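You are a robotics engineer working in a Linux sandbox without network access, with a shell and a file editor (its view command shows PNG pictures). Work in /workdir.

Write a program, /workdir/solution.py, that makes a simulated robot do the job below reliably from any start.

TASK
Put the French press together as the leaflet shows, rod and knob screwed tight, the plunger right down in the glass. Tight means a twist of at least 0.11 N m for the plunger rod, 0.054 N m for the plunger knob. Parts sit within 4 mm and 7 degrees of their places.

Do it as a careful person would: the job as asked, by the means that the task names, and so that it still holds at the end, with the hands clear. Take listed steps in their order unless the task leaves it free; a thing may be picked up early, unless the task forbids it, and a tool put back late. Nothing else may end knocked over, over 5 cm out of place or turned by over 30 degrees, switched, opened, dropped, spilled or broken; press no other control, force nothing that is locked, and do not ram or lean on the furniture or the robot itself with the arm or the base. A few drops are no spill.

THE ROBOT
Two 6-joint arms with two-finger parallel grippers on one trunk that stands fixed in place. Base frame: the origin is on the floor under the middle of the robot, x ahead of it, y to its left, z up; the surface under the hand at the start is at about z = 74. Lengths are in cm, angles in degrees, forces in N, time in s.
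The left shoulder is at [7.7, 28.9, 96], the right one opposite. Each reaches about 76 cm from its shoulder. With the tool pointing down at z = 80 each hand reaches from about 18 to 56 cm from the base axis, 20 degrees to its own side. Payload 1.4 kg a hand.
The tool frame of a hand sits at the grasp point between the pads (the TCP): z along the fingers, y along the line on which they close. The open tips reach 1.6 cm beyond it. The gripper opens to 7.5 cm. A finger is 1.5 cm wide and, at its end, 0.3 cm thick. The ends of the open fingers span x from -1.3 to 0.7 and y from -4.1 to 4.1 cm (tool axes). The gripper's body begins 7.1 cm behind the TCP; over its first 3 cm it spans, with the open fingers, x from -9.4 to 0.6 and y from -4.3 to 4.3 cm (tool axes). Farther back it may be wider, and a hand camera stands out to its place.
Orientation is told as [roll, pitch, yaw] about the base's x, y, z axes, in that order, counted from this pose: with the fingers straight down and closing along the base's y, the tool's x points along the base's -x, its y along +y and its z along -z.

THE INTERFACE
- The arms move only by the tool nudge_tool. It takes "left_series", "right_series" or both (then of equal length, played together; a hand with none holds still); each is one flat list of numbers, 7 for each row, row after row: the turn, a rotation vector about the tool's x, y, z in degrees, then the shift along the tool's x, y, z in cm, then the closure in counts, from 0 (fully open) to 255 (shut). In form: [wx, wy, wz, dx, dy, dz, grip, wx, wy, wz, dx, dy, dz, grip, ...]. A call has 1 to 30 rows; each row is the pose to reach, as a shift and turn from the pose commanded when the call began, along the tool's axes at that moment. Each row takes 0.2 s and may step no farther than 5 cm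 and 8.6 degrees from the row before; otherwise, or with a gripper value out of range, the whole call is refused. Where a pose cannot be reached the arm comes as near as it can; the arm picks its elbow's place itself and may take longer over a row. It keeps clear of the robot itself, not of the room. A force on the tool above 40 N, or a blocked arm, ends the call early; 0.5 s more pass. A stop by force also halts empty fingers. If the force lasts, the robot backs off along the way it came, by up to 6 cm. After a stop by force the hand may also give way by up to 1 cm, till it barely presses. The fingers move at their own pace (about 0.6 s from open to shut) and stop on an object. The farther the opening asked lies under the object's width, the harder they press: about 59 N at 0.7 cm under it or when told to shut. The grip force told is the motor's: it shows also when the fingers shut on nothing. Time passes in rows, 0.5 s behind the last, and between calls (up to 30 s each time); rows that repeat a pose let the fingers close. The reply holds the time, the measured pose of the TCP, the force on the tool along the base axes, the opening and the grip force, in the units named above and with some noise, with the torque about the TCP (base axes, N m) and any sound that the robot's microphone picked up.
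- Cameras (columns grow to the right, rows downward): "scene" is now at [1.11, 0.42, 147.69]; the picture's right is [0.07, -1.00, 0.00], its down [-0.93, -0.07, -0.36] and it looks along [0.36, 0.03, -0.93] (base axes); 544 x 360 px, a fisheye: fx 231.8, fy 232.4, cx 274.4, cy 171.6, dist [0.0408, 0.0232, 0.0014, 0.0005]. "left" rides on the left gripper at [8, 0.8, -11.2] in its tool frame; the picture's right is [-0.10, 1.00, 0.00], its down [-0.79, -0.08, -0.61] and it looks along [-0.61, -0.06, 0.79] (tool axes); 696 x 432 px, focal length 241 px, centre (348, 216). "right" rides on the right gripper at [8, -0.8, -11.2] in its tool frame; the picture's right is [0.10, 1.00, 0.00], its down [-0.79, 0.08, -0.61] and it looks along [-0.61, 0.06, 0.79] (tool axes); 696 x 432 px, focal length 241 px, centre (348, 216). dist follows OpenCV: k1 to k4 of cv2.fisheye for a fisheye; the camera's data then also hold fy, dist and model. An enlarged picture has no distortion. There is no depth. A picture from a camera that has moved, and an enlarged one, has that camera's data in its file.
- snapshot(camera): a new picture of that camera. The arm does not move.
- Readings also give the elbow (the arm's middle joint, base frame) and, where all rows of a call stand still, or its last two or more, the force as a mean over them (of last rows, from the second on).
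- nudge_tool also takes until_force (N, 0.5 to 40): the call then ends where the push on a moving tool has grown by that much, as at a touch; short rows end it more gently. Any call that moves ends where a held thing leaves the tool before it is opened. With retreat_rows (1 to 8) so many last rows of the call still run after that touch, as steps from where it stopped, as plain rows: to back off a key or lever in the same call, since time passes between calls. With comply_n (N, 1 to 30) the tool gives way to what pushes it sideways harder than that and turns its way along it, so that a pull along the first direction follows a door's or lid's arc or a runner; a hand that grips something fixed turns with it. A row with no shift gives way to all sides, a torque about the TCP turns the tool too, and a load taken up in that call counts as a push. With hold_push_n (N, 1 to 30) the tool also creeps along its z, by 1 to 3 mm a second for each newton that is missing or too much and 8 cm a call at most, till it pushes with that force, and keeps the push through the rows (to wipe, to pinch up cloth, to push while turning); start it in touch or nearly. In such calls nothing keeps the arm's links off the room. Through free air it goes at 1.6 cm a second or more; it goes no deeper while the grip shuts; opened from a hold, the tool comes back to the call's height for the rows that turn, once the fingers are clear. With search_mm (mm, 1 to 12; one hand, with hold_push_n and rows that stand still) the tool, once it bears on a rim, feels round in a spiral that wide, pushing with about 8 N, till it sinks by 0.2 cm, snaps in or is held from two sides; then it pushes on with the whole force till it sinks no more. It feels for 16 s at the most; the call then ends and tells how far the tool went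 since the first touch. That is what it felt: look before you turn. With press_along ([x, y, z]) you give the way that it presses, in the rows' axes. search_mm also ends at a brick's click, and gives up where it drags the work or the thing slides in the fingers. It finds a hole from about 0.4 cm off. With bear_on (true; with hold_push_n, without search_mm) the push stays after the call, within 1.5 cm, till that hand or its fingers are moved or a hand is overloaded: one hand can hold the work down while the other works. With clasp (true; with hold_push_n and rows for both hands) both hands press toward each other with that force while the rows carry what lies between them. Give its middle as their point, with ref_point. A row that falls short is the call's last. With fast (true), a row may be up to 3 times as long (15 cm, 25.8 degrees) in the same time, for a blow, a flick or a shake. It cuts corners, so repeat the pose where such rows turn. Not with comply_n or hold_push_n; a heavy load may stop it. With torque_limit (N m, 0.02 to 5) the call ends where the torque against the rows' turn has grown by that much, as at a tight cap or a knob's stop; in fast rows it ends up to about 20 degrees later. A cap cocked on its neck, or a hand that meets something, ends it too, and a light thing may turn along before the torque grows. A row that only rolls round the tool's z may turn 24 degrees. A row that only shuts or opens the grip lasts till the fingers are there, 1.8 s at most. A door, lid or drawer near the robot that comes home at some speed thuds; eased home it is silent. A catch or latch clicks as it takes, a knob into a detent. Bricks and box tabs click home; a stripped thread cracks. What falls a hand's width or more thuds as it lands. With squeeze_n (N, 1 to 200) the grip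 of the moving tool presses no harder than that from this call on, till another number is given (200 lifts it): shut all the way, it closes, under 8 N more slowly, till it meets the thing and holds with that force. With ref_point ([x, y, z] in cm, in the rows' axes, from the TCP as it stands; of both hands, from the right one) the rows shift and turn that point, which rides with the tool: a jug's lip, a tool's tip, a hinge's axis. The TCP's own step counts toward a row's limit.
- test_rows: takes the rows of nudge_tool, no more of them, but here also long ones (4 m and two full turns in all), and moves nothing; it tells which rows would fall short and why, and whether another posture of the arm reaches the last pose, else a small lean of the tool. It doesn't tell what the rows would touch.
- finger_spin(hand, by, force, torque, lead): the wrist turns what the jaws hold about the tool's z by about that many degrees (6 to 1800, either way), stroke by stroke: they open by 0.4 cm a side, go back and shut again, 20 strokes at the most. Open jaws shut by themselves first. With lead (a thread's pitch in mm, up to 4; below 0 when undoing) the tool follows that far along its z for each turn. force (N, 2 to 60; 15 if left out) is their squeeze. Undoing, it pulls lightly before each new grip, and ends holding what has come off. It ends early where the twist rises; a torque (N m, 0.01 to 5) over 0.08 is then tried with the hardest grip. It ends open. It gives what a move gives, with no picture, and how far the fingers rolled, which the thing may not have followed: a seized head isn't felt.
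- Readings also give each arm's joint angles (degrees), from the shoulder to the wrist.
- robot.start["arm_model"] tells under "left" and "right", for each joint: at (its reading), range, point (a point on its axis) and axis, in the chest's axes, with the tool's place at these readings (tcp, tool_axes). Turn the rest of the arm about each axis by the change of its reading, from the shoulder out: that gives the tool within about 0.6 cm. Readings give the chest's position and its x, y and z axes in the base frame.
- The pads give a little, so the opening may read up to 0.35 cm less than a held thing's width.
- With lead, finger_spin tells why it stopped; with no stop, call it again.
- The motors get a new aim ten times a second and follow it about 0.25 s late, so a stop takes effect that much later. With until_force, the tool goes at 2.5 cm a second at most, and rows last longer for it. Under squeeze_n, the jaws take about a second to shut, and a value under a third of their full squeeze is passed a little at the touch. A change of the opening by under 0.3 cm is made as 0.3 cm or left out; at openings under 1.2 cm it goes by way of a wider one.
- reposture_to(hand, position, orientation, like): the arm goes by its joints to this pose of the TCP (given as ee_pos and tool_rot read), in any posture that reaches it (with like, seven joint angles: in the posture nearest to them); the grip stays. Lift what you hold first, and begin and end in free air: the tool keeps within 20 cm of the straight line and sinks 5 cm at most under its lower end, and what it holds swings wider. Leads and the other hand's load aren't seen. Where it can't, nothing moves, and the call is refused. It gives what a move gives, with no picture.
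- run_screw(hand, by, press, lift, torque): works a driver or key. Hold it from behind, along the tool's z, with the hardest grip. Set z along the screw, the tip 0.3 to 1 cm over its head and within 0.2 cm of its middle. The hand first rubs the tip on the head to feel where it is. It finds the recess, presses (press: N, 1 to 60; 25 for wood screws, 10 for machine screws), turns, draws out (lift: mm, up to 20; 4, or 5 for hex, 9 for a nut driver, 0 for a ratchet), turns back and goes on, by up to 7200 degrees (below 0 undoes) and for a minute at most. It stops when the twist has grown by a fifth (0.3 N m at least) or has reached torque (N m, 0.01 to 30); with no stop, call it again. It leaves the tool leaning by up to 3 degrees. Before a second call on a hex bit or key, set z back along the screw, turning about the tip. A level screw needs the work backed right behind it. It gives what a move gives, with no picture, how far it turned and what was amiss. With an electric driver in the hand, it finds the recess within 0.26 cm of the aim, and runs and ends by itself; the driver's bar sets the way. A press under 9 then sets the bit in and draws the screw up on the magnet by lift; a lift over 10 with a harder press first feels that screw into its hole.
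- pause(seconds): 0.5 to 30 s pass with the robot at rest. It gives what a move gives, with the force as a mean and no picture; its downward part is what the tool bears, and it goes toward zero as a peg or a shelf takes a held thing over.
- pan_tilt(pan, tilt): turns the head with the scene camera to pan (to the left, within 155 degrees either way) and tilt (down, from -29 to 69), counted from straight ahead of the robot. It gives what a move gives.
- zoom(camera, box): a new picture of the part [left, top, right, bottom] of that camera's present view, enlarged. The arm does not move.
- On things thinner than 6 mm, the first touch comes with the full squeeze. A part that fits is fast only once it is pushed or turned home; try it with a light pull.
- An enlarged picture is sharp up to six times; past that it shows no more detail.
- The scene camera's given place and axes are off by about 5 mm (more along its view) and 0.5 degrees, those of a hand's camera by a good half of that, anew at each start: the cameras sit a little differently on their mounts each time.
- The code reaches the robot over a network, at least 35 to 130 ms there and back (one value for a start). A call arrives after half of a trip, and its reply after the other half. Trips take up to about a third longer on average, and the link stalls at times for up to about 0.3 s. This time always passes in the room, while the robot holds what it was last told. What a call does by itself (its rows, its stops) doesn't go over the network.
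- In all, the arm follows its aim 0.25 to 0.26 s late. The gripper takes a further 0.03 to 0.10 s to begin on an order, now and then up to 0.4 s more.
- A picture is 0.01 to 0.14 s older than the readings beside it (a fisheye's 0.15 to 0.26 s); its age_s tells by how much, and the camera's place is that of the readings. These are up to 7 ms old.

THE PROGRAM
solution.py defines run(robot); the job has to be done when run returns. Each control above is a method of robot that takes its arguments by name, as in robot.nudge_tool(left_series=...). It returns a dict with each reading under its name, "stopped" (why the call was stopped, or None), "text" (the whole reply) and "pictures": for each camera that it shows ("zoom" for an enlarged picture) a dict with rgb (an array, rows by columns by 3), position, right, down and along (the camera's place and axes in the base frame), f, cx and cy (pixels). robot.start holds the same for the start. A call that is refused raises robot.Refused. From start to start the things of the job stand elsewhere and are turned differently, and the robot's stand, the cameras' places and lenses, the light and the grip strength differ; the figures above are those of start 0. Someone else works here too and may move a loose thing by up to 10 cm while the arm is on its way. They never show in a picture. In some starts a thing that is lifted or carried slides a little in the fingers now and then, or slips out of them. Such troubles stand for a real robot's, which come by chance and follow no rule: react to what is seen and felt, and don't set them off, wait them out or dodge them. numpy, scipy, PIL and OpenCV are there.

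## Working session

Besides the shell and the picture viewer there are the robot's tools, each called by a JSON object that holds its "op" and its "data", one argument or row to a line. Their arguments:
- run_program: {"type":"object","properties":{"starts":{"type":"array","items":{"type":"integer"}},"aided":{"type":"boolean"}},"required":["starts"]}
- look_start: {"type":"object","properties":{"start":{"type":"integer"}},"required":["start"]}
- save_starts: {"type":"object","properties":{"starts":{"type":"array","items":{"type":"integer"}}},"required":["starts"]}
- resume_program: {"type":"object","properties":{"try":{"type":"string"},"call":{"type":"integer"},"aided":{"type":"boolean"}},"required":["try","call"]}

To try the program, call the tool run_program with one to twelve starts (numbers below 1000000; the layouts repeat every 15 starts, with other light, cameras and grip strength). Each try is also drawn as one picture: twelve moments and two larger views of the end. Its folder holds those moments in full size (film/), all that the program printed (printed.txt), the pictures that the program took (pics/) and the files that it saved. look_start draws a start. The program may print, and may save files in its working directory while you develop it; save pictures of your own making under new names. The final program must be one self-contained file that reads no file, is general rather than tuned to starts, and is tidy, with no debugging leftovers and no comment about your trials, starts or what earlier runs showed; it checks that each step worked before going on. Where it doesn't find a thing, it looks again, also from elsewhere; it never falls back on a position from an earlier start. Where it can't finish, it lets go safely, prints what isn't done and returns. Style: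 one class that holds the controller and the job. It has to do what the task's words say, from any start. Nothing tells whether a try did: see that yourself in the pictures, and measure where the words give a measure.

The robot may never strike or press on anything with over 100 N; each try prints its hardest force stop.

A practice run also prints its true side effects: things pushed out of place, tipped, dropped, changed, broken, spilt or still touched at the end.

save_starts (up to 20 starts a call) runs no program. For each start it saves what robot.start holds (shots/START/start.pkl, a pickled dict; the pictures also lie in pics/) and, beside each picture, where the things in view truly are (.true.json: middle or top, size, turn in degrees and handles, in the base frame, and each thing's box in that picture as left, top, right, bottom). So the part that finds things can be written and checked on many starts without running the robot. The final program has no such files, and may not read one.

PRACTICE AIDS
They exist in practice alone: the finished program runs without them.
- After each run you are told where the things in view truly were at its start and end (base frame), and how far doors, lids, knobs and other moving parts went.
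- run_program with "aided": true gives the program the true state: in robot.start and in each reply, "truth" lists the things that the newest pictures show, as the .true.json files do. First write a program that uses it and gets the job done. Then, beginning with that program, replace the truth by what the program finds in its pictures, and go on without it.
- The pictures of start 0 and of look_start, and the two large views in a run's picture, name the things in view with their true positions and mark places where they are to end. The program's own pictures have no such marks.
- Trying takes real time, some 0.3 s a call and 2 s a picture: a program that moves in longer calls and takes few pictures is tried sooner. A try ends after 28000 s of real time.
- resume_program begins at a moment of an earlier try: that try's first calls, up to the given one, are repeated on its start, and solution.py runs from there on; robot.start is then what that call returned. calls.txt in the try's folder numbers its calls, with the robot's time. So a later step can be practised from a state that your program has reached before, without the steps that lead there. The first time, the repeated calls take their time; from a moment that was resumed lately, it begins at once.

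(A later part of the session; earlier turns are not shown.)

```bash
cd /workdir; tail -n 5 src/a_pic.py; head -n 36 src/b_est.py; cat src/c_mot.py
```

```text
    x, y, z = carry(inverse(camera_pose(data)), np.array([point], float))[0]
    off = np.hypot(x, y) + 1e-9
    angle = np.arctan2(off, z)
    angle *= 1 + sum(k * angle ** (2 * i + 2) for i, k in enumerate(data['dist']))
    return np.array([data['cx'] + data['f'] * angle * x / off, data['cy'] + data['fy'] * angle * y / off])


class FrenchPress:
    """The controller and the job."""

    def __init__(self, robot):
        self.robot = robot
        self.x, self.P = np.zeros(0), np.zeros((0, 0))
        self.scene = self.add_node('scene', None, np.eye(4), [.5, .5, .5, .4, .4, .7])
        self.left, self.right = self.arms = [self.add_arm('left', 1), self.add_arm('right', -1)]
        self.parts = {name: self.add_part(name, **data) for name, data in PARTS.items()}
        (self.cross, self.silver, self.red, self.gold, self.spiral, self.rod, self.guard, self.lid,
         self.bush, self.knob, self.glass, self.frame) = self.parts.values()
        self.random = np.random.default_rng(0)
        self.room = self.view = None
        self.handle = 0

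    # ---- The state: every camera and part is a node that hangs on an arm, a part or the room.

    def allot(self, mean, sigma):
        n = len(self.x)
        self.x = np.r_[self.x, mean]
        self.P = np.pad(self.P, (0, len(sigma)))
        self.P[n:, n:] = np.diag(np.square(sigma))
        return slice(n, len(self.x))

    def add_node(self, name, parent, rest, sigma):
        return Record(name=name, parent=parent, rest=rest, pivot=0, slot=self.allot(np.zeros(len(sigma)), sigma))

    def add_part(self, name, outline, rings, recess=0, **data):
        part = self.add_node(name, None, np.eye(4), np.zeros(6))
        vars(part).update(data, outline=np.array(outline, float), rings=rings, recess=recess, lines=None, found=False,
                          height=outline[-1][1], radius=max(outline)[0], clear=name == 'glass beaker')
        return part

    def add_arm(self, name, side):

    # ---- Looking

    def zoom(self, camera, centre, half_size, limits):
        half = np.minimum(half_size, np.array(limits) / 2)
        centre = np.clip(centre, half, limits - half)
        box = [int(v) for v in np.r_[centre - half, centre + half]]
        return self.robot.zoom(camera=camera, box=box)['pictures']['zoom']

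    def scene_zoom(self, point, half_size):
        return self.zoom('scene', fisheye_pixel(self.view, point), half_size, self.view['rgb'].shape[1::-1])

    def scene_picture(self, point, half_size=45):
        data = self.scene_zoom(point, half_size)
        self.scene.rest = camera_pose(data)
        return self.picture(self.scene, data)

    def hand_picture(self, arm, point=None, extent=None):
        """The hand camera's whole view, or the part of it within extent of a point."""
        if point is None:
            return self.picture(arm.camera, self.robot.snapshot(camera=arm.name)['pictures'][arm.name])
        lens = arm.view
        size = np.array(lens['rgb'].shape[1::-1])
        x, y, z = carry(inverse(self.pose(arm.camera)), point[None])[0]
        centre = np.array([lens['cx'], lens['cy']]) + lens['f'] * np.array([x, y]) / z
        half = max(lens['f'] * extent / z, size[1] / 8) * size / size[1]
        return self.picture(arm.camera, self.zoom(arm.name, centre, half, size))

    def survey(self):
        """With the arms out of the way, find every loose part that is not where it was."""
        for arm in self.arms:
            self.park(arm)
        pic = self.overhead([self.scene_zoom((x, y * spread, TABLE), 56)
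                             for x, spread in ((31, .9), (60, 1.15)) for y in (20, -5, -31)])
        if self.known():
            scores = self.observe(pic, self.standing())
            for part in self.standing():
                if part.parent is None and np.nanmax([0, *(scores[p.name] for p in self.group(part))]) <= CLEAR_SIGHT:
                    part.found = False
        for part in sorted(self.parts.values(), key=lambda part: -part.radius - np.linalg.norm(part.colour)):
            if part.parent is None and not part.found:
                self.find(pic, part, WORKSPACE)
        if self.frame.found:
            self.find_handle(pic)
        if self.room is None:
            self.map_room(pic)

    def find_handle(self, pic):
        angles = np.arange(0, 360, 4)
        T = self.eye(pic) @ self.pose(self.frame) @ turn(2, angles)
        colours = np.array([tint(pic, project(pic, carry(T, HANDLE + [0, y, 0]))[0]) for y in (0, -1.5, 1.5)])
        unlike = np.linalg.norm(colours - self.knob.colour, axis=-1).clip(0, .6).mean(-1)
        self.handle = angles[np.argmin(unlike[0] - .35 * (unlike[1] + unlike[2]))]

    def map_room(self, pic):
        """Tell the bare table from the board, the wall and other things on it, on a 1 cm grid."""
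        eye, skipped = self.eye(pic), cv2.dilate(pic.mask, np.ones((11 * PER_CM, 11 * PER_CM)))
        for part in self.known():
            points = np.vstack([circle(part.radius + 1, z) for z in (0, part.height + .3)])
            if part is self.frame:
                points = np.vstack([points] + [carry(turn(2, self.handle + a), 1.15 * HANDLE) for a in (-10, 10)])
            uv = project(pic, carry(eye @ self.pose(part), points))[0]
            cv2.fillConvexPoly(skipped, cv2.convexHull(uv.astype(np.int32)), 1)
        cells = grid(np.arange(FAR + 1), np.arange(-60, 61), [TABLE]).reshape(FAR + 1, -1, 3)
        uv = project(pic, carry(eye, cells))[0]
        inside = (uv > 0).all(-1) & (uv < np.array(skipped.shape[::-1]) - 1).all(-1)
        inside[inside] = skipped[uv[inside][:, 1].astype(int), uv[inside][:, 0].astype(int)] == 0
        colour = ndimage.median_filter(tint(pic)[::2, ::2, :2], (3, 3, 1))
        colour = colour[tuple(np.clip(uv[..., 1 - i] / 2, 0, colour.shape[i] - 1).astype(int) for i in (0, 1))]
        off = colour - np.median(colour[30:70, 25:70][inside[30:70, 25:70]], 0)
        kinds = np.select([np.linalg.norm(off, axis=-1) < .08, off[..., 0] - off[..., 1] > .4], [0, 1], 2)
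        wall = np.percentile(cells[inside & (kinds == 0)][:, 1], 99.7)
        kinds = kinds[tuple(ndimage.distance_transform_edt(~inside, return_distances=False, return_indices=True))]
        bare = ndimage.binary_closing(np.pad(kinds == 0, 2, 'edge'), np.ones((2, 2)))[2:-2, 2:-2]
        top = np.maximum.accumulate(ndimage.binary_opening(bare, np.ones((1, 5))), 0)
        front = np.median(top.argmax(0)[20:70])
        on_board = [self.place(part) for part in self.known() if part.foot > TABLE]
        near = np.linalg.norm((cells[:, :, None] - np.reshape(on_board, (-1, 3)))[..., :2], axis=-1).min(-1, initial=99) < 11
        board = ndimage.binary_dilation(ndimage.binary_opening(near & (kinds == 1) & (cells[..., 0] > front), np.ones((3, 3))), np.ones((3, 3)))
        clutter = ~bare & ~board & (cells[..., 0] > front + 2) & (cells[..., 1] < wall - 1)
        clutter = ndimage.binary_fill_holes(ndimage.binary_opening(clutter, np.ones((2, 2))))
        labels = ndimage.label(clutter)[0]
        backed = clutter & np.isin(labels, labels[-1])
        heights = np.where(backed, np.minimum(4.7 * ndimage.distance_transform_edt(backed), 30), 7 * clutter)
        self.room = Record(
            wall=wall, floor=np.where(board, BOARD, TABLE),
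            free=ndimage.distance_transform_edt(bare & ~board & (cells[..., 0] > front) & (cells[..., 1] < wall)),
            gaps=ndimage.distance_transform_edt(np.arange(60) >= heights[..., None]) - .5,
            posts=[(x, y, (BOARD + 76.6) / 2, 1.5, .9, 0) for x, y, _ in on_board])

    # ---- Keeping clear

    def cylinders(self, part):
        """The part as upright cylinders: middle, radius, half height and rounding."""
        T, solids = self.pose(part), []
        slim = [z for r, z in part.outline if r < .45 * part.radius and z > 0 and part is not self.frame]
        steps = [0] + slim[:1] + [part.height]
        for low, high in zip(steps, steps[1:]):
            radius = max([r for r, z in part.outline if low < z <= high] + [.3])
            solids.append((*(T @ [0, 0, (low + high) / 2, 1])[:3], radius, (high - low) / 2, 0))
        if part is self.frame:
            solids += [(*(T @ turn(2, self.handle) @ [r, 0, 4.6, 1])[:3], 1, 4.2, 0) for r in (4.5, 6.1, 7.7)]
        return solids

    def limits(self, arm):
        """The range of the joint readings; it binds both them and the true angles."""
        zeros = self.x[arm.zeros]
        return JOINT_MIN - np.minimum(zeros, 0), JOINT_MAX - np.maximum(zeros, 0)

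    def clearance(self, arm, tools, opening, ignore=(), load=None):
        """For tool poses: the room left around the arm and its load, and under them (-9 out of reach).

        load is (parts, the tool's pose at which they are where they are now).
        """
        q = backward(arm.side, inverse(self.seat_error(arm, self.x)) @ tools) - self.x[arm.zeros]
        low, high = self.limits(arm)
        ok = ((q > low + 2.5) & (q < high - 2.5)).all(-1)
        around, under = np.full((2, len(tools)), -9.)
        if not ok.any():
            return around, under
        centres, radii = self.balls(arm, q[ok], tools[ok], opening)
        sizes = np.c_[0 * radii, 0 * radii, radii]
        if load is None and arm.held is not None:
            load = self.group(arm.held), self.pose(arm)
        if load:
            solids = np.array([solid for part in load[0] for solid in self.cylinders(part)])
            centres = np.concatenate([centres, carry(tools[ok] @ inverse(load[1]), solids[:, :3])], 1)
            sizes, ignore = np.vstack([sizes, solids[:, 3:]]), [*ignore, *load[0]]
        x, y, z = centres.astype(np.float32).transpose(2, 0, 1)
        wide, high, rounding = sizes.astype(np.float32).T
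        other = self.left if arm is self.right else self.right
        ignored = {thing.name for thing in ignore}
        things = [TRUNK] + [solid for part in self.known() if part.name not in ignored for solid in self.cylinders(part)]
        if other.name not in ignored:
            middles, reaches = self.balls(other, other.q[None], self.pose(other)[None], OPEN)
            things += [(*middle, 0, 0, r + .5) for middle, r in zip(middles[0], reaches) if r > 1.5]
            things.append((*self.place(other), 0, 0, 4.5))
        gaps = np.full(x.shape, 20, np.float32)
        floor = TABLE
        if self.room is not None:
            things += self.room.posts
            gaps = ndimage.map_coordinates(self.room.gaps, [x, y + 60, z - TABLE], order=1, mode='nearest')
            gaps = np.minimum(gaps, self.room.wall - y) - wide
            floor = ndimage.map_coordinates(self.room.floor, [x, y + 60], order=0, mode='nearest')
        for cx, cy, cz, radius, half, round_ in np.array(things, np.float32):
            level = np.maximum(np.sqrt((x - cx) ** 2 + (y - cy) ** 2) - wide - radius, 0)
            gaps = np.minimum(gaps, np.sqrt(level ** 2 + np.maximum(abs(z - cz) - high - half, 0) ** 2) - round_)
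        gaps = np.minimum(gaps, np.hypot(np.maximum(x - wide - DECK[0], 0), np.maximum(z - high - DECK[1], 0)) + 1)
        around[ok] = np.minimum((gaps - rounding).min(1), body_gap(arm.side, q[ok], opening))
        under[ok] = (z - high - rounding - (rounding > .9) - floor).min(1)
        return around, under

    def route(self, arm, goal):
        """Waypoints to the goal that keep well clear of everything."""
        start = self.pose(arm)

        def room(tools):
            return np.minimum(*self.clearance(arm, tools, arm.opening))

        least = min(1.8, room(np.array([start, goal])).min() - .3)
        for count, scatter in ((0, 0), (26, 9), (60, 15), (90, 22)):
            ends = [lifted(T, h) for T in (start, goal) for h in (4, 9, 15, 21)] if count else []
            extra = between(start, goal, self.random.random(3 * count + 1))
            for T in extra:
                if arm.held is None:
                    T[:] = T @ turn(1, self.random.uniform(-10, 30))
                T[:3, :3] = turn(2, self.random.normal(0, 2 * scatter))[:3, :3] @ T[:3, :3]
                T[:3, 3] += self.random.normal([-3, 0, 6], scatter)
            nodes = np.array([*ends, *extra])
            nodes = np.array([start, goal, *nodes[room(nodes) > least + .7][:count]])
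            pairs = [(i, j) for j in range(len(nodes)) for i in range(j)]
            lengths = distance(nodes[[i for i, _ in pairs]], nodes[[j for _, j in pairs]])
            near = np.argsort(lengths)[:8 * count + 1]
            ways = [between(*nodes[list(pairs[k])], np.linspace(0, 1, int(lengths[k] / 2) + 3)) for k in near]
            gaps = np.split(room(np.vstack(ways)), np.cumsum([len(way) for way in ways])[:-1])
            if not count and gaps[0].min() > min(5, max(gaps[0][[0, -1]].min() - .3, 0)) and (
                    lengths[0] < 12 or gaps[0].min() > 4):
                return [goal]
            costs = np.zeros((len(nodes), len(nodes)))
            for k, gap in zip(near, gaps):
                if gap.min() > max(least, -3):
                    costs[pairs[k]] = 3 + lengths[k] * (1 + .06 * np.mean(np.maximum(7 - gap, 0) ** 2))
            before = dijkstra(costs, directed=False, indices=1, return_predecessors=True)[1]
            if count and before[0] >= 0:
                path = [before[0]]
                while path[-1] != 1:
                    path.append(before[path[-1]])
                return list(nodes[path])
        raise Trouble('there is no clear way for the %s hand' % arm.name)

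    # ---- Moving

    def aim(self, arm, tools):
        """The joint angles that truly put the tool at these poses."""
        q = backward(arm.side, inverse(self.seat_error(arm, self.x)) @ tools)
        if np.isnan(q).any():
            raise Trouble('the %s arm is too short' % arm.name)
        return q - self.joint_error(arm, q - self.x[arm.zeros], self.x)

    def take_over(self, arm):
        """Make the commanded pose known by ordering the arm to where it is."""
        q = np.clip(arm.q, JOINT_MIN + .5, JOINT_MAX - .5)
        T = forward(arm.side, q)[0]
        angles = Rotation.from_matrix((T @ TOOL_DOWN)[:3, :3]).as_euler('xyz', degrees=True)
        reply = self.robot.reposture_to(hand=arm.name, position=T[:3, 3].tolist(), orientation=angles.tolist(),
                                        like=np.insert(q, 2, 0).tolist())
        self.read_joints(arm, reply)
        arm.command, arm.way, arm.bias = q, np.zeros(6), np.zeros(6)

    def play(self, arm, moves, **options):
        """Send rows to the arm; tells whether a torque limit ended them. Any other stop is a Trouble."""
        rows = np.c_[moves, np.full(len(moves), arm.closure)].round(4)
        options = {name: value for name, value in options.items() if value is not None}
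        reply = self.robot.nudge_tool(**{arm.name + '_series': rows.ravel().tolist()}, **options)
        self.read_joints(arm, reply)
        if reply['stopped'] or 'out of reach' in reply['text']:
            arm.command, arm.way, arm.slack = None, np.zeros(6), np.zeros(6)
            if 'torque grew' not in (reply['stopped'] or ''):
                raise Trouble('the %s arm was stopped (%s)' % (arm.name, reply['stopped'] or 'out of reach'))
        return bool(reply['stopped'])

    def send(self, arm, commands, push=0, torque_limit=None):
        """Play commanded joint angles, pressing down with the force push (one or for each of them)."""
        commands = commands + np.reshape(push, (-1, 1)) * strain(arm.side, commands + self.x[arm.zeros])
        commands = np.vstack([arm.command, np.clip(commands, *self.limits(arm))])
        poses = forward(arm.side, commands)[0]
        knots = np.cumsum(np.r_[0, 1 + distance(poses[:-1], poses[1:]) // LONGEST_ROW])
        commands = np.array([np.interp(np.arange(1, knots[-1] + 1), knots, angles) for angles in commands.T]).T
        for first in range(0, len(commands), 30):
            chunk = commands[first:first + 30]
            moves = screw(inverse(forward(arm.side, arm.command)[0]) @ forward(arm.side, chunk)[0])
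            if self.play(arm, moves, torque_limit=torque_limit):
                return True
            arm.command = chunk[-1]
        return False

    def follow(self, arm, path, touching=False, **options):
        """Lead the joints along a path, each command ahead by the joint's friction and backlash."""
        if arm.command is None:
            self.take_over(arm)
        start = reached = turned = arm.q + arm.slack
        commands, moved = [], np.zeros(6, bool)
        for q in path:
            active = abs(q - reached) > .03
            way = np.where(active, np.sign(q - reached), arm.way)
            turned = np.where(way != arm.way, reached, turned)
            arm.way, reached, moved = way, np.where(active, q, reached), moved | active
            commands.append(np.where(moved, reached + arm.bias + way * (FRICTION_LAG + BACKLASH), arm.command))
        self.doubt(arm.zeros, DRIFT * np.sqrt(np.minimum(abs(np.array(path) - start).max() / 30, 1) + .02))
        stopped = self.send(arm, np.array(commands + commands[-1:]), **options)
        arm.slack = np.clip(turned - arm.q, -BACKLASH, BACKLASH)
        if not touching:
            self.learn_sag(arm, .2)
        return stopped

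    def learn_sag(self, arm, share):
        """Take a share of the joints' unexpected lag into the commands; all of it if it is large."""
        lag = arm.command - arm.q - arm.way * FRICTION_LAG - arm.bias
        arm.bias = np.clip(arm.bias + lag - (1 - share) * np.clip(lag, -FRICTION_LAG, FRICTION_LAG), -2, 2)

    def jiggle(self, arm, tools, push=(0, 0)):
        """Pass these poses with a slight shake that fades at the last, which undoes the joints' friction."""
        if arm.command is None:
            self.take_over(arm)
        strength = np.r_[np.full(len(tools) - 1, 1.2), np.linspace(1.6, .4, 8), 0]
        path = self.aim(arm, tools)[np.minimum(np.arange(len(strength)), len(tools) - 1)]
        shake = np.outer(strength * (-1) ** np.arange(len(strength)), FRICTION_LAG * [1, 1, -1, 1, 1, 1])
        arm.way = arm.slack = np.zeros(6)
        self.doubt(arm.zeros, .2 * DRIFT + .3 * BACKLASH)
        self.send(arm, path + arm.bias + shake, np.interp(range(len(path)), [-1, len(tools) + 2], push))

    def move(self, arm, *goals, speed=16, touching=False):
        """Move the tool along straight lines, easing in and out of each."""
        start, tools = self.pose(arm), []
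        for goal in goals:
            n = int(distance(start, goal) * np.pi / 2 / min(.2 * speed, 2.1)) + 2
            tools.extend(between(start, goal, .5 - .5 * np.cos(np.pi * np.arange(1, n + 1) / n)))
            start = goal
        self.follow(arm, self.aim(arm, np.array(tools)), touching)

    def travel(self, arm, goal):
        arm.way_back = None
        self.move(arm, *self.route(arm, goal))

    def park(self, arm):
        goal = tool_pose(*PARKED[arm.name])
        if arm.held is not None:
            goal = swing(self.pose(arm.held)[:3, 2], [0, 0, 1]) @ self.pose(arm)
            goal = turn(2, PARKED[arm.name][1] - np.degrees(np.arctan2(-goal[0, 1], goal[1, 1]))) @ goal
            goal[:3, 3] = PARKED[arm.name][0]
        if distance(self.pose(arm), goal) > 4:
            self.travel(arm, goal) if self.room else self.move(arm, goal)

    def settle(self, arm, goal, tolerance=.1):
        """Bring the tool exactly to a pose in free air."""
        if distance(self.pose(arm), goal) > 1.2:
            self.move(arm, goal, speed=6)
        for _ in range(3):
            self.jiggle(arm, between(self.pose(arm), goal, [.5, 1]))
            self.learn_sag(arm, .6)
            if np.linalg.norm((self.place(arm) - goal[:3, 3]) * [1, 1, .6]) < tolerance:
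                break

    def grip(self, arm, opening, force=None):
        arm.closure = int(round(255 * np.clip(1 - opening / OPEN, 0, 1)))
        self.play(arm, np.zeros((2, 6)), squeeze_n=force)

    def calibrate(self, arm):
        """Learn the errors of the arm and its camera from a few views of the parts."""
        for position, heading, lean in CALIBRATION_VIEWS:
            goal = tool_pose(np.multiply(position, [1, arm.side, 1]), heading * arm.side, lean)
            self.move(arm, goal)
            pic = self.hand_picture(arm)
            self.observe(pic, [arm.fingers])
            self.observe(pic, self.known())
        self.park(arm)
```

```bash
cd /workdir; cat src/d_job.py
```

```text
    # ---- Handling parts

    def hold(self, part, lean):
        """The tool's pose in the frame of a part that it grips with this lean."""
        tips, depth, _ = part.grip
        height = tips + (1.6 - depth) * np.cos(np.radians(lean)) + .4 * np.sin(np.radians(lean))
        return tool_pose([0, 0, height], 0, lean) @ shift([.05, 0, -depth])

    def gape(self, part):
        return min(part.grip[2] + 1.8, OPEN)

    def way_out(self, part, hold):
        """Poses from a hold to where the open fingers are clear of the part, in the part's frame."""
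        way = [0, 0, max(part.height - part.grip[0] + 1.5, 3)]
        if hold[2, 2] > -.62:
            way = -(part.radius + 2.5) * unit(hold[:3, 2] * [1, 1, 0])
        return shift(np.outer([0, .5, 1], way)) @ hold

    def ratings(self, arm, position, holds, opening, ignore, spins=SPINS):
        """How good each turn about a position is for the hand in all of these poses; -inf if it won't do."""
        tools = shift(position) @ turn(2, spins) @ holds[:, None]
        around, under = self.clearance(arm, tools.reshape(-1, 4, 4), opening, ignore, load=False)
        room = np.where(under > -.1, around, -9).reshape(len(holds), -1).min(0)
        q = np.nan_to_num(backward(arm.side, tools) - self.x[arm.zeros])
        low, high = self.limits(arm)
        cramp = np.maximum(12 - np.minimum(q - low, high - q), 0).sum(-1).max(0)
        cramp += .5 * np.maximum(55 - q[..., 2], 0).max(0)
        merit = np.minimum(room, 3) + np.minimum(room, 1.3) - .12 * cramp - .006 * abs(q[0, :, 5])
        return np.where(room > .5, merit, -np.inf)

    def at_work(self, part, hold, rises):
        """The poses of a hold at these rises over a place, and on its way out from the first."""
        return np.array([*(lifted(hold, rise) for rise in rises), *lifted(self.way_out(part, hold)[1:], rises[0])])

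    def choose_grip(self, part, leans, target, rises, beside=()):
        """The arm and the hold to take the part with, so that it can be brought to the rises over the target."""
        best, ignore = (-np.inf, None, None), self.group(self.root(part)) + self.arms
        for arm in self.arms:
            for lean in leans:
                hold = self.hold(part, lean)
                merits = self.ratings(arm, self.place(part), self.at_work(part, hold, (0, 3)), self.gape(part), ignore)
                merit = merits.max() - .07 * abs(lean - leans[0])
                if merit > -np.inf:
                    merit += self.ratings(arm, target, self.at_work(part, hold, rises), self.gape(part),
                                          [*ignore, *beside]).max()
                if merit > best[0]:
                    best = merit, arm, turn(2, SPINS[merits.argmax()]) @ hold
        return best[1:]

    def look(self, arm, part):
        """Update all from the hand's camera, and insist on the part being where it should."""
        scores = self.observe(self.hand_picture(arm), self.standing())
        if scores[part.name] <= SEEN:
            raise Trouble('the %s is not where it was' % part.name)

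    def approach(self, arm, part, hold):
        """Bring the open fingers nearly to a hold on the part."""
        for other in self.arms:
            if other is not arm:
                self.park(other)
        _, near, clear = self.way_out(part, hold)
        self.grip(arm, self.gape(part))
        self.travel(arm, shift(self.place(part)) @ clear)
        arm.way_back = self.pose(arm)
        self.look(arm, part)
        self.settle(arm, shift(self.place(part)) @ clear, .3)
        self.move(arm, shift(self.place(part)) @ near, speed=6)

    def close_on(self, arm, part, hold, force):
        self.look(arm, part)
        self.settle(arm, shift(self.place(part)) @ hold)
        self.grip(arm, 0, force)
        if abs(arm.opening - part.grip[2]) > .45:
            raise Trouble('the fingers did not close on the %s' % part.name)

    def pick(self, arm, part, hold, force):
        """Take the part, and with it all that it is joined to, and lift it."""
        self.approach(arm, part, hold)
        self.close_on(arm, part, hold, force)
        tool, root = self.pose(arm), self.root(part)
        height = tool[2, 3] - self.place(root)[2]
        T = inverse(tool) @ shift(self.place(root)) @ turn(2, np.degrees(np.arctan2(-tool[0, 1], tool[1, 1])))
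        T[1, 3] -= (T @ [0, 0, height, 1])[1]
        self.hang(root, arm, T, [.7, 1, 0, .12, .04, .08], height)
        arm.held, arm.gripped = root, part
        arm.way_back = lifted(tool, 3)
        self.move(arm, arm.way_back, speed=6)

    def take(self, part, leans, target, rises, beside=(), force=30):
        """Get the part into the hand that can bring it to the rises over the target; returns that arm."""
        for arm in self.arms:
            if arm.held is self.root(part):
                return arm
        arm, hold = self.choose_grip(part, leans, target, rises, beside)
        if arm is None:
            raise Trouble('the %s is out of reach' % part.name)
        self.pick(arm, part, hold, force)
        return arm

    def release(self, arm, part):
        self.grip(arm, self.gape(part))
        arm.held = None

    def withdraw(self, arm, part, rise=0):
        """Take the open fingers off the part."""
        self.move(arm, lifted(self.way_out(part, self.pose(arm))[-1], rise), speed=8)

    def carry_to(self, arm, position, rises, beside=(), spin=None):
        """Bring the load upright to the last of the rises over the position."""
        hold = inverse(self.pose(arm.held)) @ self.pose(arm)
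        if spin is None:
            merits = self.ratings(arm, position, self.at_work(arm.gripped, hold, rises), self.gape(arm.gripped),
                                  [*self.group(arm.held), *beside])
            if merits.max() == -np.inf:
                raise Trouble('the %s cannot be brought to its place' % arm.held.name)
            spin = SPINS[merits.argmax()]
        self.travel(arm, shift(position) @ turn(2, spin) @ lifted(hold, rises[-1]))
        arm.way_back = self.pose(arm)
        self.see_load(arm)

    def aligned(self, arm, target, level=True):
        """The tool pose that puts the load's foot on the target's origin and, if asked, its axis."""
        now = self.pose(arm.held)
        turning = swing(now[:3, 2], target[:3, 2]) if level else np.eye(4)
        return shift(target[:3, 3]) @ turning @ shift(-now[:3, 3]) @ self.pose(arm)

    def see_load(self, arm):
        """Look at the standing parts and at how the load sits in the fingers."""
        pic = self.hand_picture(arm)
        self.observe(pic, self.standing())
        self.doubt(arm.held.slot, [.3, .6, 0, .05, .01, .05])
        scores = self.observe(pic, self.group(arm.held))
        if np.nanmax([0, *scores.values()]) <= SEEN:
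            raise Trouble('the %s has slipped' % arm.held.name)

    def put_down(self, arm, position):
        part, gripped = arm.held, arm.gripped
        self.carry_to(arm, position, (0, 3))
        self.move(arm, self.aligned(arm, shift(position + [0, 0, .6])), speed=6)
        self.jiggle(arm, between(self.pose(arm), self.aligned(arm, shift(position - [0, 0, .15]), False), [.3, .6, 1]))
        place = np.r_[self.place(part)[:2], position[2]]
        self.release(arm, gripped)
        self.stand(part, place, .3)
        self.withdraw(arm, gripped)
        self.look(arm, gripped)

    def free_spot(self, part, merit):
        """The free place on the table for which merit(places) and the room around are best."""
        places = grid(np.arange(20, 60.), np.arange(-40, 31.), [TABLE])
        edge = self.room.free[places[:, 0].astype(int), places[:, 1].astype(int) + 60]
        others = [other for other in self.standing() if self.root(other) is not part]
        x, y, z, radius, half, _ = np.array([solid for other in others for solid in self.cylinders(other)]).T
        gaps = np.hypot(places[:, :1] - x, places[:, 1:2] - y) - radius
        low = np.minimum(edge, gaps.min(1)) - part.radius
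        tall = gaps[:, z + half > TABLE + 6].min(1, initial=99)
        score = merit(places) + np.minimum(low, 5) + .5 * np.minimum(tall, 14) - 20 * (low < 1.2)
        return places[score.argmax()]

    def shift_part(self, part, leans, merit):
        spot = self.free_spot(part, merit)
        if np.linalg.norm(spot - self.place(part)) > 2:
            self.put_down(self.take(part, leans, spot, (0, 3)), spot)

    # ---- Fitting parts

    def over(self, arm, base, height, level=True):
        return self.aligned(arm, self.pose(base) @ shift([0, 0, height]), level)

    def offset(self, part, base):
        return (inverse(self.pose(base)) @ self.pose(part))[:3, 3]

    def line_up(self, arm, base):
        """Hold the load just over the tip or rim of the base."""
        for gap in 1.5, .6, .6, .6:
            self.settle(arm, self.over(arm, base, base.height + gap))
            self.doubt(arm.held.slot, [.1, .3, 0, .02, .01, .02])
            foot = self.place(arm.held)
            for pic in self.hand_picture(arm, foot, 5), self.scene_picture(foot):
                self.observe(pic, self.known())
            if gap < 1 and np.linalg.norm(self.offset(arm.held, base)[:2]) < .2:
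                return

    def lower(self, arm, base, height, aside=(0, 0), push=0):
        """Bring the load straight down to a height over the base's foot; aside is along and across the hand."""
        start = self.pose(arm)
        goal = self.over(arm, base, height, False)
        goal[:2, 3] += np.array([[-start[1, 1], start[0, 1]], [start[0, 1], start[1, 1]]]) @ aside
        above = lifted(goal, start[2, 3] - goal[2, 3])
        steps = 6 + int(2 * abs(start[2, 3] - goal[2, 3]))
        self.jiggle(arm, between(above, goal, np.linspace(-2, steps, steps + 3).clip(0) / steps), (0, push))
        return self.offset(arm.held, base)[2]

    def enter(self, arm, base, depth=.4):
        """Get the load started on the base's peg or in its mouth, trying around the place if need be."""
        rim = base.height - arm.held.recess
        for tries in SEARCH:
            self.line_up(arm, base)
            for aside in tries:
                z = self.lower(arm, base, rim - .9, aside)
                print('enter', aside, self.offset(arm.held, base) - [0, 0, rim], arm.force)
                if z < rim - depth:
                    return
                self.jiggle(arm, between(self.pose(arm), self.over(arm, base, rim + .6, False), [.3, .6, 1]))
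            self.doubt(self.root(base).slot, [0, 0, 0, .1, .1, 0])
        raise Trouble('the %s does not go onto the %s' % (arm.held.name, base.name))

    def sink(self, arm, depth):
        """Lower the load in short stretches, until it has gone that far or is held up."""
        start = self.pose(arm)
        for drop in np.linspace(0, depth, int(depth / 1.5) + 2)[1:]:
            goal = lifted(start, -drop)
            self.jiggle(arm, between(self.pose(arm), goal, np.arange(1, 5) / 4))
            print('sink', drop, self.place(arm) - goal[:3, 3], arm.force)
            if self.place(arm)[2] > goal[2, 3] + .7:
                self.jiggle(arm, lifted(start, self.place(arm)[2] - start[2, 3])[None])
                return

    def mount(self, part, base, height, sigma=(0, 0, 0, 0, 0, 0)):
        self.hang(part, base, shift([0, 0, height]), sigma)
        self.doubt(self.root(base).slot, [0, 0, 0, .15, .15, 0])

    def slip_on(self, part, base, height):
        """Slip a part over the stud or the rod; height is that of its place over the base's foot."""
        lowest = max(height + .45, base.height - part.grip[0] - 6.8)
        tip, stack = self.place(base) + [0, 0, base.height], self.group(self.cross)
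        rises = (lowest - base.height, 2.5)
        arm = self.take(part, LEANS, tip, rises, stack)
        self.carry_to(arm, tip, rises, stack)
        self.enter(arm, base)
        self.sink(arm, max(self.offset(part, base)[2] - lowest, 0))
        tips = self.offset(part, base)[2] + part.grip[0]
        self.release(arm, part)
        self.mount(part, base, height, [0, 0, 0, 0, 0, .5 * (base is self.rod)])
        self.move(arm, lifted(self.pose(arm), base.height - tips + 2), speed=8)
        self.look(arm, part)

    def stroke_range(self, arm, part, hold, position, ignore):
        """The longest run of clockwise turns that a hold can make about a position."""
        spins = -np.arange(0, 720, 7.5)
        free = self.ratings(arm, position, self.way_out(part, hold), self.gape(part), ignore, spins) > 1
        q = np.nan_to_num(backward(arm.side, shift(position) @ turn(2, spins) @ hold))
        free[1:] &= abs(np.diff(q, axis=0)).max(1) < 15
        labels, count = ndimage.label(free)
        return spins[labels == np.bincount(labels[free]).argmax()][:28] if count else spins[:0]

    def around(self, arm, axis, degrees):
        """Joint angles that turn the tool about an upright through the point axis."""
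        spins = np.linspace(0, degrees, max(int(abs(degrees) / 7), 10) + 2)[1:]
        return self.aim(arm, shift(axis) @ turn(2, spins) @ shift(-axis) @ self.pose(arm))

    def stroke(self, arm, part, degrees, press, torque=None):
        """Turn the gripped part clockwise while pressing on it; tells whether the twist reached the torque."""
        start, axis = self.pose(arm), self.place(part)
        self.jiggle(arm, np.array([start] * (1 + press // 10)), (0, press))
        stopped = self.follow(arm, self.around(arm, axis, -degrees), True, push=press, torque_limit=torque)
        print('stroke', degrees, press, stopped, self.place(arm) - start[:3, 3], arm.force, arm.torque)
        if not stopped:
            self.jiggle(arm, np.array([self.pose(arm)] * (1 + press // 10)), (press, 0))
        self.doubt(self.cross.slot, np.array([0, 0, 0, 1, 1, 0]) * (.2 + .012 * press))
        return stopped

    def start_thread(self, part, base):
        """Set the part on the threaded end of the base and give it a first turn."""
        tip, stack = self.place(base) + [0, 0, base.height], self.group(self.cross)
        arm = self.take(part, LEANS[2:], tip, (0, 2.5), stack, 200)
        spins = self.stroke_range(arm, part, inverse(self.pose(part)) @ self.pose(arm), tip, stack + [part])
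        self.carry_to(arm, tip, (0, 2.5), stack, spins[0])
        self.enter(arm, base, .25)
        self.stroke(arm, base, spins[0] - spins[-1], 4)
        height = self.offset(part, base)[2]
        self.release(arm, part)
        self.mount(part, base, height, [1, 1, 0, 0, 0, .1])
        self.look(arm, part)
        print('started', self.offset(part, base), tilt(self.pose(part)))
        self.withdraw(arm, part)

    def choose_stroke(self, part, leans):
        """The arm, the first hold and the angle of the longest stroke that turns the part where it stands."""
        choices = []
        for arm in self.arms:
            for lean in leans:
                hold = self.hold(part, lean)
                spins = self.stroke_range(arm, part, hold, self.place(part), self.group(self.cross) + self.arms)
                if len(spins) > 2:
                    choices.append((len(spins) - .2 * lean, arm, turn(2, spins[0]) @ hold, spins[0] - spins[-1]))
        if not choices:
            raise Trouble('there is no room to turn the %s' % part.name)
        return max(choices, key=lambda choice: choice[0])[1:]

    def screw_home(self, part, seat, twists):
        """Turn the part until each of the twists, pairs of press and torque, has been felt."""
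        arm, hold, sweep = self.choose_stroke(part, LEANS[:4])
        self.approach(arm, part, hold)
        felt = turned = 0
        while felt < len(twists):
            if turned > 11 * 360:
                raise Trouble('the %s does not come tight' % part.name)
            self.close_on(arm, part, hold, 200)
            start, angle = self.pose(arm), min(sweep, 45) if felt else sweep
            felt = felt + 1 if self.stroke(arm, part, angle, *twists[felt]) else 0
            self.release(arm, part)
            self.doubt(part.slot, [.2, .2, 0, 0, 0, .05])
            self.look(arm, part)
            print('at', self.offset(part, part.parent), tilt(self.pose(part)))
            turned += max(angle, 90)
            if self.offset(part, part.parent)[2] > seat + .35:
                felt = 0
            if felt < len(twists):
                back = screw(start @ inverse(self.pose(arm)))[2]
                self.follow(arm, self.around(arm, self.place(part), (back + 30) % 360 - 30))
        self.mount(part, part.parent, seat)
        self.withdraw(arm, part)

    def tighten_rod(self):
        """The fingers slip on the thin rod, so its socket is turned until the whole stack turns on the table."""
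        socket = Record(**{**vars(self.rod), 'grip': SOCKET_GRIP})
        arm, hold, sweep = self.choose_stroke(socket, [55])
        self.approach(arm, socket, hold)
        self.close_on(arm, socket, hold, 200)
        self.stroke(arm, socket, min(sweep, 30), 21)
        self.release(arm, socket)
        self.look(arm, socket)
        self.withdraw(arm, socket)

    def plunge(self):
        """Put the plunger into the glass and push it right down."""
        rim, knob = self.place(self.glass) + [0, 0, self.glass.height], self.offset(self.knob, self.cross)
        rises = (GLASS_FLOOR - self.glass.height, 2.5)
        arm = self.take(self.knob, LEANS[3:], rim + knob, rises, [self.glass], 200)
        self.carry_to(arm, rim, rises, [self.glass])
        self.enter(arm, self.glass)
        self.sink(arm, self.offset(self.cross, self.glass)[2] - GLASS_FLOOR + .3)
        print('in', self.offset(self.cross, self.glass))
        self.release(arm, self.knob)
        self.mount(self.cross, self.glass, GLASS_FLOOR, [0, 0, 0, 0, 0, .3])
        for part, height in (self.guard, 11), (self.lid, 12.45), (self.bush, 15.15):
            self.mount(part, self.glass, height)
        self.look(arm, self.knob)
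        self.withdraw(arm, self.knob)

    def frame_glass(self):
        rim, rises = self.place(self.frame) + [0, 0, self.frame.height], (FRAME_FLOOR - self.frame.height, 2.5)
        arm = self.take(self.glass, SIDE_LEANS, rim, rises, [self.frame], 40)
        self.carry_to(arm, rim, rises, [self.frame])
        self.enter(arm, self.frame)
        self.sink(arm, self.offset(self.glass, self.frame)[2] - FRAME_FLOOR + .3)
        print('in', self.offset(self.glass, self.frame))
        self.release(arm, self.glass)
        self.mount(self.glass, self.frame, FRAME_FLOOR, [0, 0, 0, 0, 0, .3])
        self.withdraw(arm, self.glass)
        self.look(arm, self.glass)

    # ---- The job

    def recover(self):
        """Get the hands clear and find out how things stand."""
        for arm in self.arms:
            if arm.held is not None:
                self.grip(arm, 0)
                if abs(arm.opening - arm.gripped.grip[2]) > .45:
                    arm.held.found, arm.held.parent, arm.held = False, None, None
            if arm.way_back is not None:
                if arm.held is None:
                    self.grip(arm, arm.opening + 1.8)
                self.move(arm, arm.way_back, speed=6, touching=True)
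        self.survey()

    def attempt(self, step):
        for tries_left in (3, 2, 1, 0):
            try:
                return step()
            except (Trouble, self.robot.Refused) as trouble:
                print('trouble', trouble)
                if not tries_left:
                    raise
            self.recover()

    def prepare(self):
        self.robot.pan_tilt(pan=-6, tilt=58)
        self.view = self.robot.snapshot(camera='scene')['pictures']['scene']
        self.survey()
        for arm in self.arms:
            self.calibrate(arm)

    def set_out_cross(self):
        """Put the cross plate where both hands can work on it with their fingers pointing down."""
        def in_reach(places):
            reach = np.max([np.linalg.norm(places[:, :2] - shoulder(side)[:2], axis=1) for side in (1, -1)], 0)
            return -.3 * np.maximum(reach - 38, 0) - .8 * np.maximum(reach - 46, 0) - .5 * np.maximum(29 - places[:, 0], 0)

        self.shift_part(self.cross, LEANS, in_reach)

    def near(self, places):
        reach = np.min([np.linalg.norm(places[:, :2] - shoulder(side)[:2], axis=1) for side in (1, -1)], 0)
        return -.5 * np.maximum(abs(reach - 40) - 5, 0) - .5 * np.maximum(32 - places[:, 0], 0)

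    def steps(self):
        return [self.prepare, self.set_out_cross,
                lambda: self.slip_on(self.silver, self.cross, .8), lambda: self.slip_on(self.red, self.cross, 1.2),
                lambda: self.slip_on(self.gold, self.cross, 1.6), lambda: self.slip_on(self.spiral, self.cross, 2),
                lambda: self.start_thread(self.rod, self.cross), lambda: self.screw_home(self.rod, 2.55, [(12, .06)]),
                self.tighten_rod,
                lambda: self.slip_on(self.guard, self.rod, 1.25), lambda: self.slip_on(self.lid, self.rod, 2.7),
                lambda: self.slip_on(self.bush, self.rod, 5.4),
                lambda: self.start_thread(self.knob, self.rod),
                lambda: self.screw_home(self.knob, 15.85, [(8, .06), (26, .16), (26, .16)]),
                lambda: self.shift_part(self.glass, LEANS[2:] + (56, 64), self.near), self.plunge, self.frame_glass]
```

```bash
cd /workdir; cat dev/hook.py dev/lg.sh dev/sh.py dev/v3.py dev/mkx.sh; cat dev/h.py
```

```text
import pickle, time, os, traceback, copy
np.set_printoptions(precision=2,suppress=True,linewidth=170)
class Tap:
    def __init__(s,r): s.r=r;s.start=r.start;s.Refused=r.Refused;s.n=0;s.truth={};s.last=r.start;s.pics=0
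    def __getattr__(s,k):
        def f(**a):
            o=getattr(s.r,k)(**a);s.n+=1
            if 'left_ee_pos' in o: s.last=o
            if o.get('truth'): s.truth.update({t['name']:t for t in o['truth']})
            return o
        return f
LOG=open('log.txt','w',buffering=1)
SEND=open('send.txt','w',buffering=1)
def log(*a): print(*a,file=LOG)
_print=print
def print(*a,**k):
    if 'file' in k: _print(*a,**k)
    else: _print('>>',*a,file=LOG)
def overlay(J,pic):
    im=(255*(pic.rgb/255.)**.65).astype('uint8')
    for e in J.edges(pic,J.known(),step=7):
        for u,v in e.uv: cv2.circle(im,(int(u*16),int(v*16)),8,(0,255,255),-1,cv2.LINE_AA,4)
    return im
def sn(n): return n.split()[1][:3] if n.split()[0] in('plunger','press','guide','splash','copper') else n[:3]
class Dev(FrenchPress):
    k=0
    def state(s): return {k:v for k,v in vars(s).items() if k not in('robot',)}
    def observe(s,pic,parts):
        if not parts or parts[0].name=='fingers': return super().observe(pic,parts)
        s.k+=1;before=[s.pose(a) for a in s.arms];held=[a for a in s.arms if a.held is not None]
        rel=[inverse(s.pose(a))@s.pose(a.held) for a in held]
        if SAVE:
            st={k:v for k,v in s.state().items() if k not in('room','view')};c=pic.cache;im=pic.image;pic.cache={};pic.image=None;vs=[a.view for a in s.arms];s.left.view=s.right.view=None
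            pickle.dump((st,pic,parts),open('o%03d.pkl'%s.k,'wb'));pic.cache=c;pic.image=im;s.left.view,s.right.view=vs
        sc=super().observe(pic,parts);a=s.left if pic.camera.name=='left' else s.right
        d=screw(inverse(before[a is s.right])@s.pose(a))
        log('  o%d c%d %s f%d'%(s.k,s.robot.n,pic.camera.name[0],pic.f),' '.join('%s%02d'%(sn(n),v*100) for n,v in sc.items() if v==v),'| %.1f %.2f'%(np.linalg.norm(d[:3]),np.linalg.norm(d[3:])),
            *['held %s'%screw(inverse(r)@inverse(s.pose(h))@s.pose(h.held))[[0,1,3,4,5]] for h,r in zip(held,rel)])
        cv2.imwrite('v%03d.jpg'%s.k,overlay(s,pic)[...,::-1],[1,88])
        return sc
    def play(s,arm,moves,**k):
        q=arm.q.copy();c=arm.command
        try: return super().play(arm,moves,**k)
        finally:
            x=[l for l in s.robot.last['text'].splitlines() if not l.startswith(('clock','left_','right_','chest','head','left joints','right joints'))]
            lag=backward(arm.side,forward(arm.side,c)[0]@motion(moves[-1]))-arm.q if c is not None else None
            print('c%d %s n%d'%(s.robot.n,arm.name[0],len(moves)),'dq',arm.q-q,'lag',lag,'F',arm.force,'z %.2f w %.2f'%(s.place(arm)[2],arm.opening),*x,file=SEND)
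            if x and 'torque grew' not in x[0]: log('  c%d'%s.robot.n,*x)
    def settle(s,arm,goal,*a,**k):
        n=s.robot.n;super().settle(arm,goal,*a,**k);log('  settle',(goal-s.pose(arm))[:3,3],s.robot.n-n)
    def pick(s,arm,part,tool,*a,**k):
        log(' pick',arm.name,part.name,'lean %.0f'%np.degrees(np.arccos(-tool[2,2])),'q',backward(arm.side,shift(s.place(part))@tool).round(0));super().pick(arm,part,tool,*a,**k);log('  width',arm.opening,s.robot.last[arm.name+'_grip_force'])
    def route(s,arm,goal):
        t=time.time();r=super().route(arm,goal);log('  route',arm.name[0],len(r),goal[:3,3].round(0),'%.1fs'%(time.time()-t));return r
def refresh(J):
    F=FrenchPress(Record(start=pickle.load(open("/workdir/shots/0/start.pkl","rb"))))
    for k,v in vars(F).items(): vars(J).setdefault(k,v)
    for n,p in F.parts.items():
        for k,v in vars(p).items():
            if k in PARTS[n] or k in('recess','height','radius') or not hasattr(J.parts[n],k): setattr(J.parts[n],k,v)
    for a,b in zip(F.arms,J.arms):
        for k,v in vars(a).items(): vars(b).setdefault(k,v)
def run(robot):
    robot=Tap(robot);J=Dev.__new__(Dev) if RESUME else Dev(robot);J.robot=robot;first=0
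    if RESUME:
        vars(J).update(pickle.load(open(RESUME,'rb')));first=int(RESUME[-6:-4]);robot.n=J.calls;refresh(J)
    for i,step in enumerate(J.steps()):
        if i<first: continue

        J.calls=robot.n;pickle.dump(J.state(),open('s%02d.pkl'%i,'wb'));log('STEP',i,'call',robot.n,'t',robot.last.get('clock'))
        if i>=LAST: break
        try: J.attempt(step) if hasattr(J,'attempt') else step()
        except Exception: log(traceback.format_exc());_print('failed at step',i,traceback.format_exc().splitlines()[-1]);break
        if robot.truth: log('  err',' '.join('%s%s'%(sn(p.name),(J.pose(p)@[0,0,p.height/2,1])[:3]-robot.truth[p.name]['centre']) for p in J.group(J.root(J.cross))[-4:]),[(sn(p.name),robot.truth[p.name]["foot_top_z"]) for p in J.group(J.root(J.cross))[-2:]],'rel',[(robot.truth[a]['yaw']-robot.truth[b]['yaw'])%360 for a,b in(('plunger rod','cross plate'),('plunger knob','plunger rod'))])
#!/bin/bash
# lg.sh run from-step
sed -n "/STEP ${2:-0} /,\$p" /workdir/runs/$1*/log.txt | grep -v '^    ' | sed 's/  */ /g; s/\[ /[/g; s/\([ \[-]\)0\./\1./g' | cut -c1-${3:-150}
import sys,cv2,numpy as np
# sh.py run n1 n2 ... : sheet of overlays (prefix r for raw picture)
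exec(open('/workdir/dev/h.py').read())
run=glob.glob(f'/workdir/runs/{sys.argv[1]}*')[0];ims=[]
for a in sys.argv[2:]:
    if a[0]=='r': ims.append((255*(pickle.load(open(f'{run}/o{int(a[1:]):03d}.pkl','rb'))[1].rgb/255.)**.65).astype('uint8'))
    else: ims.append(cv2.imread(f'{run}/v{int(a):03d}.jpg')[...,::-1])
sheet(ims,2 if len(ims)<5 else 3,size=(696,432) if len(ims)<5 else (520,330))
exec(open('/workdir/dev/h.py').read())
run=glob.glob(f'/workdir/runs/{sys.argv[1]}*')[0];ims=[]
for a in sys.argv[2:]:
    k,*box=map(int,a.split(','))
    J,pic,parts=load(f'{run}/o{k:03d}.pkl');J.observe(pic,parts);s=max(1,round(690/(box[2]-box[0])))
    im=draw(J,pic,s=s);raw=cv2.resize((255*(pic.rgb/255.)**.65).astype('uint8'),None,fx=s,fy=s,interpolation=cv2.INTER_CUBIC)
    c=np.s_[box[1]*s:box[3]*s,box[0]*s:box[2]*s];ims+=[raw[c],im[c]]
sheet(ims,2)
#!/bin/bash
# mkx.sh experiment.py RESUME
cd /workdir; dev/mk.sh 99 "$2" ${3:-1}; cat >> solution.py <<'X'
def resume(robot):
    robot=Tap(robot);J=Dev.__new__(Dev);J.robot=robot;vars(J).update(pickle.load(open(RESUME,'rb')));robot.n=J.calls;refresh(J);return J
X
cat $1 >> solution.py; python3 -m py_compile solution.py
import pickle,json,glob,time,sys
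from PIL import Image
def build(*extra): return ''.join(open(f'/workdir/src/{f}.py').read() for f in ('a_geo','a_parts','a_const','a_kin','a_pic','b_est')+extra)
import os
exec(build(*[f for f in ('c_mot','d_job') if os.path.exists(f'/workdir/src/{f}.py')]))
np.set_printoptions(precision=2,suppress=True,linewidth=170)
def feet(T):
    o={}
    for t in T:
        if t['name'] in PARTS:
            p=np.array([*t['centre'][:2],t['foot_top_z'][0]])
            if t['name']=='press frame': a=np.radians(t['yaw']);p[:2]-=2.45*np.array([np.cos(a),np.sin(a)])
            o[t['name']]=p
    return o
def truth_of(s): return feet([t for f in glob.glob(f'/workdir/shots/{s%15}/pics/*.true.json') for t in json.load(open(f))['things']])
def draw(J,pic,parts=None,s=1,g=.65,crop=False):
    im=cv2.resize((255*(pic.rgb/255.)**g).astype('uint8'),None,fx=s,fy=s,interpolation=cv2.INTER_CUBIC);U=[]
    m=cv2.resize(pic.mask,None,fx=s,fy=s)>0;im[m,2]=np.minimum(im[m,2],215)+40
    for e in J.edges(pic,parts or J.known()):
        uv=(e.uv+.5)*s-.5;U.append(uv)
        for u,v in uv: cv2.circle(im,(int(u*16),int(v*16)),12,(0,255,255),-1,cv2.LINE_AA,4)
    if crop:
        U=np.vstack(U);a=np.maximum(U.min(0)-20,0).astype(int);c=(U.max(0)+20).astype(int);im=im[a[1]:c[1],a[0]:c[0]]
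    return im
def sheet(ims,cols,f='/tmp/a.png',size=None):
    if size: ims=[cv2.resize(i,None,fx=min(size[0]/i.shape[1],size[1]/i.shape[0]),fy=min(size[0]/i.shape[1],size[1]/i.shape[0]),interpolation=cv2.INTER_AREA) for i in ims]
    h=max(i.shape[0] for i in ims);w=max(i.shape[1] for i in ims);W=np.zeros((h*((len(ims)+cols-1)//cols),w*cols,3),'uint8')
    for k,i in enumerate(ims): W[(k//cols)*h:(k//cols)*h+i.shape[0],(k%cols)*w:(k%cols)*w+i.shape[1]]=i
    Image.fromarray(W).save(f)
def parked(J):
    for a,p,hd in ((J.left,[22,29,98],0),(J.right,[18,-49,98],-60)): a.q=backward(a.side,tool_pose(p,hd))
class Fake:
    def __init__(s,n=0): s.start=pickle.load(open(f'/workdir/shots/{n%15}/start.pkl','rb'))
def load(f):
    J=FrenchPress.__new__(FrenchPress);st=pickle.load(open(f,'rb'));J.robot=Fake()
    if isinstance(st,tuple):
        vars(J).update(st[0]);pic=st[1];pic.image=16*np.sqrt(pic.rgb.astype(np.float32)+4);J.room=None;return J,pic,st[2]
    vars(J).update(st);return J
```

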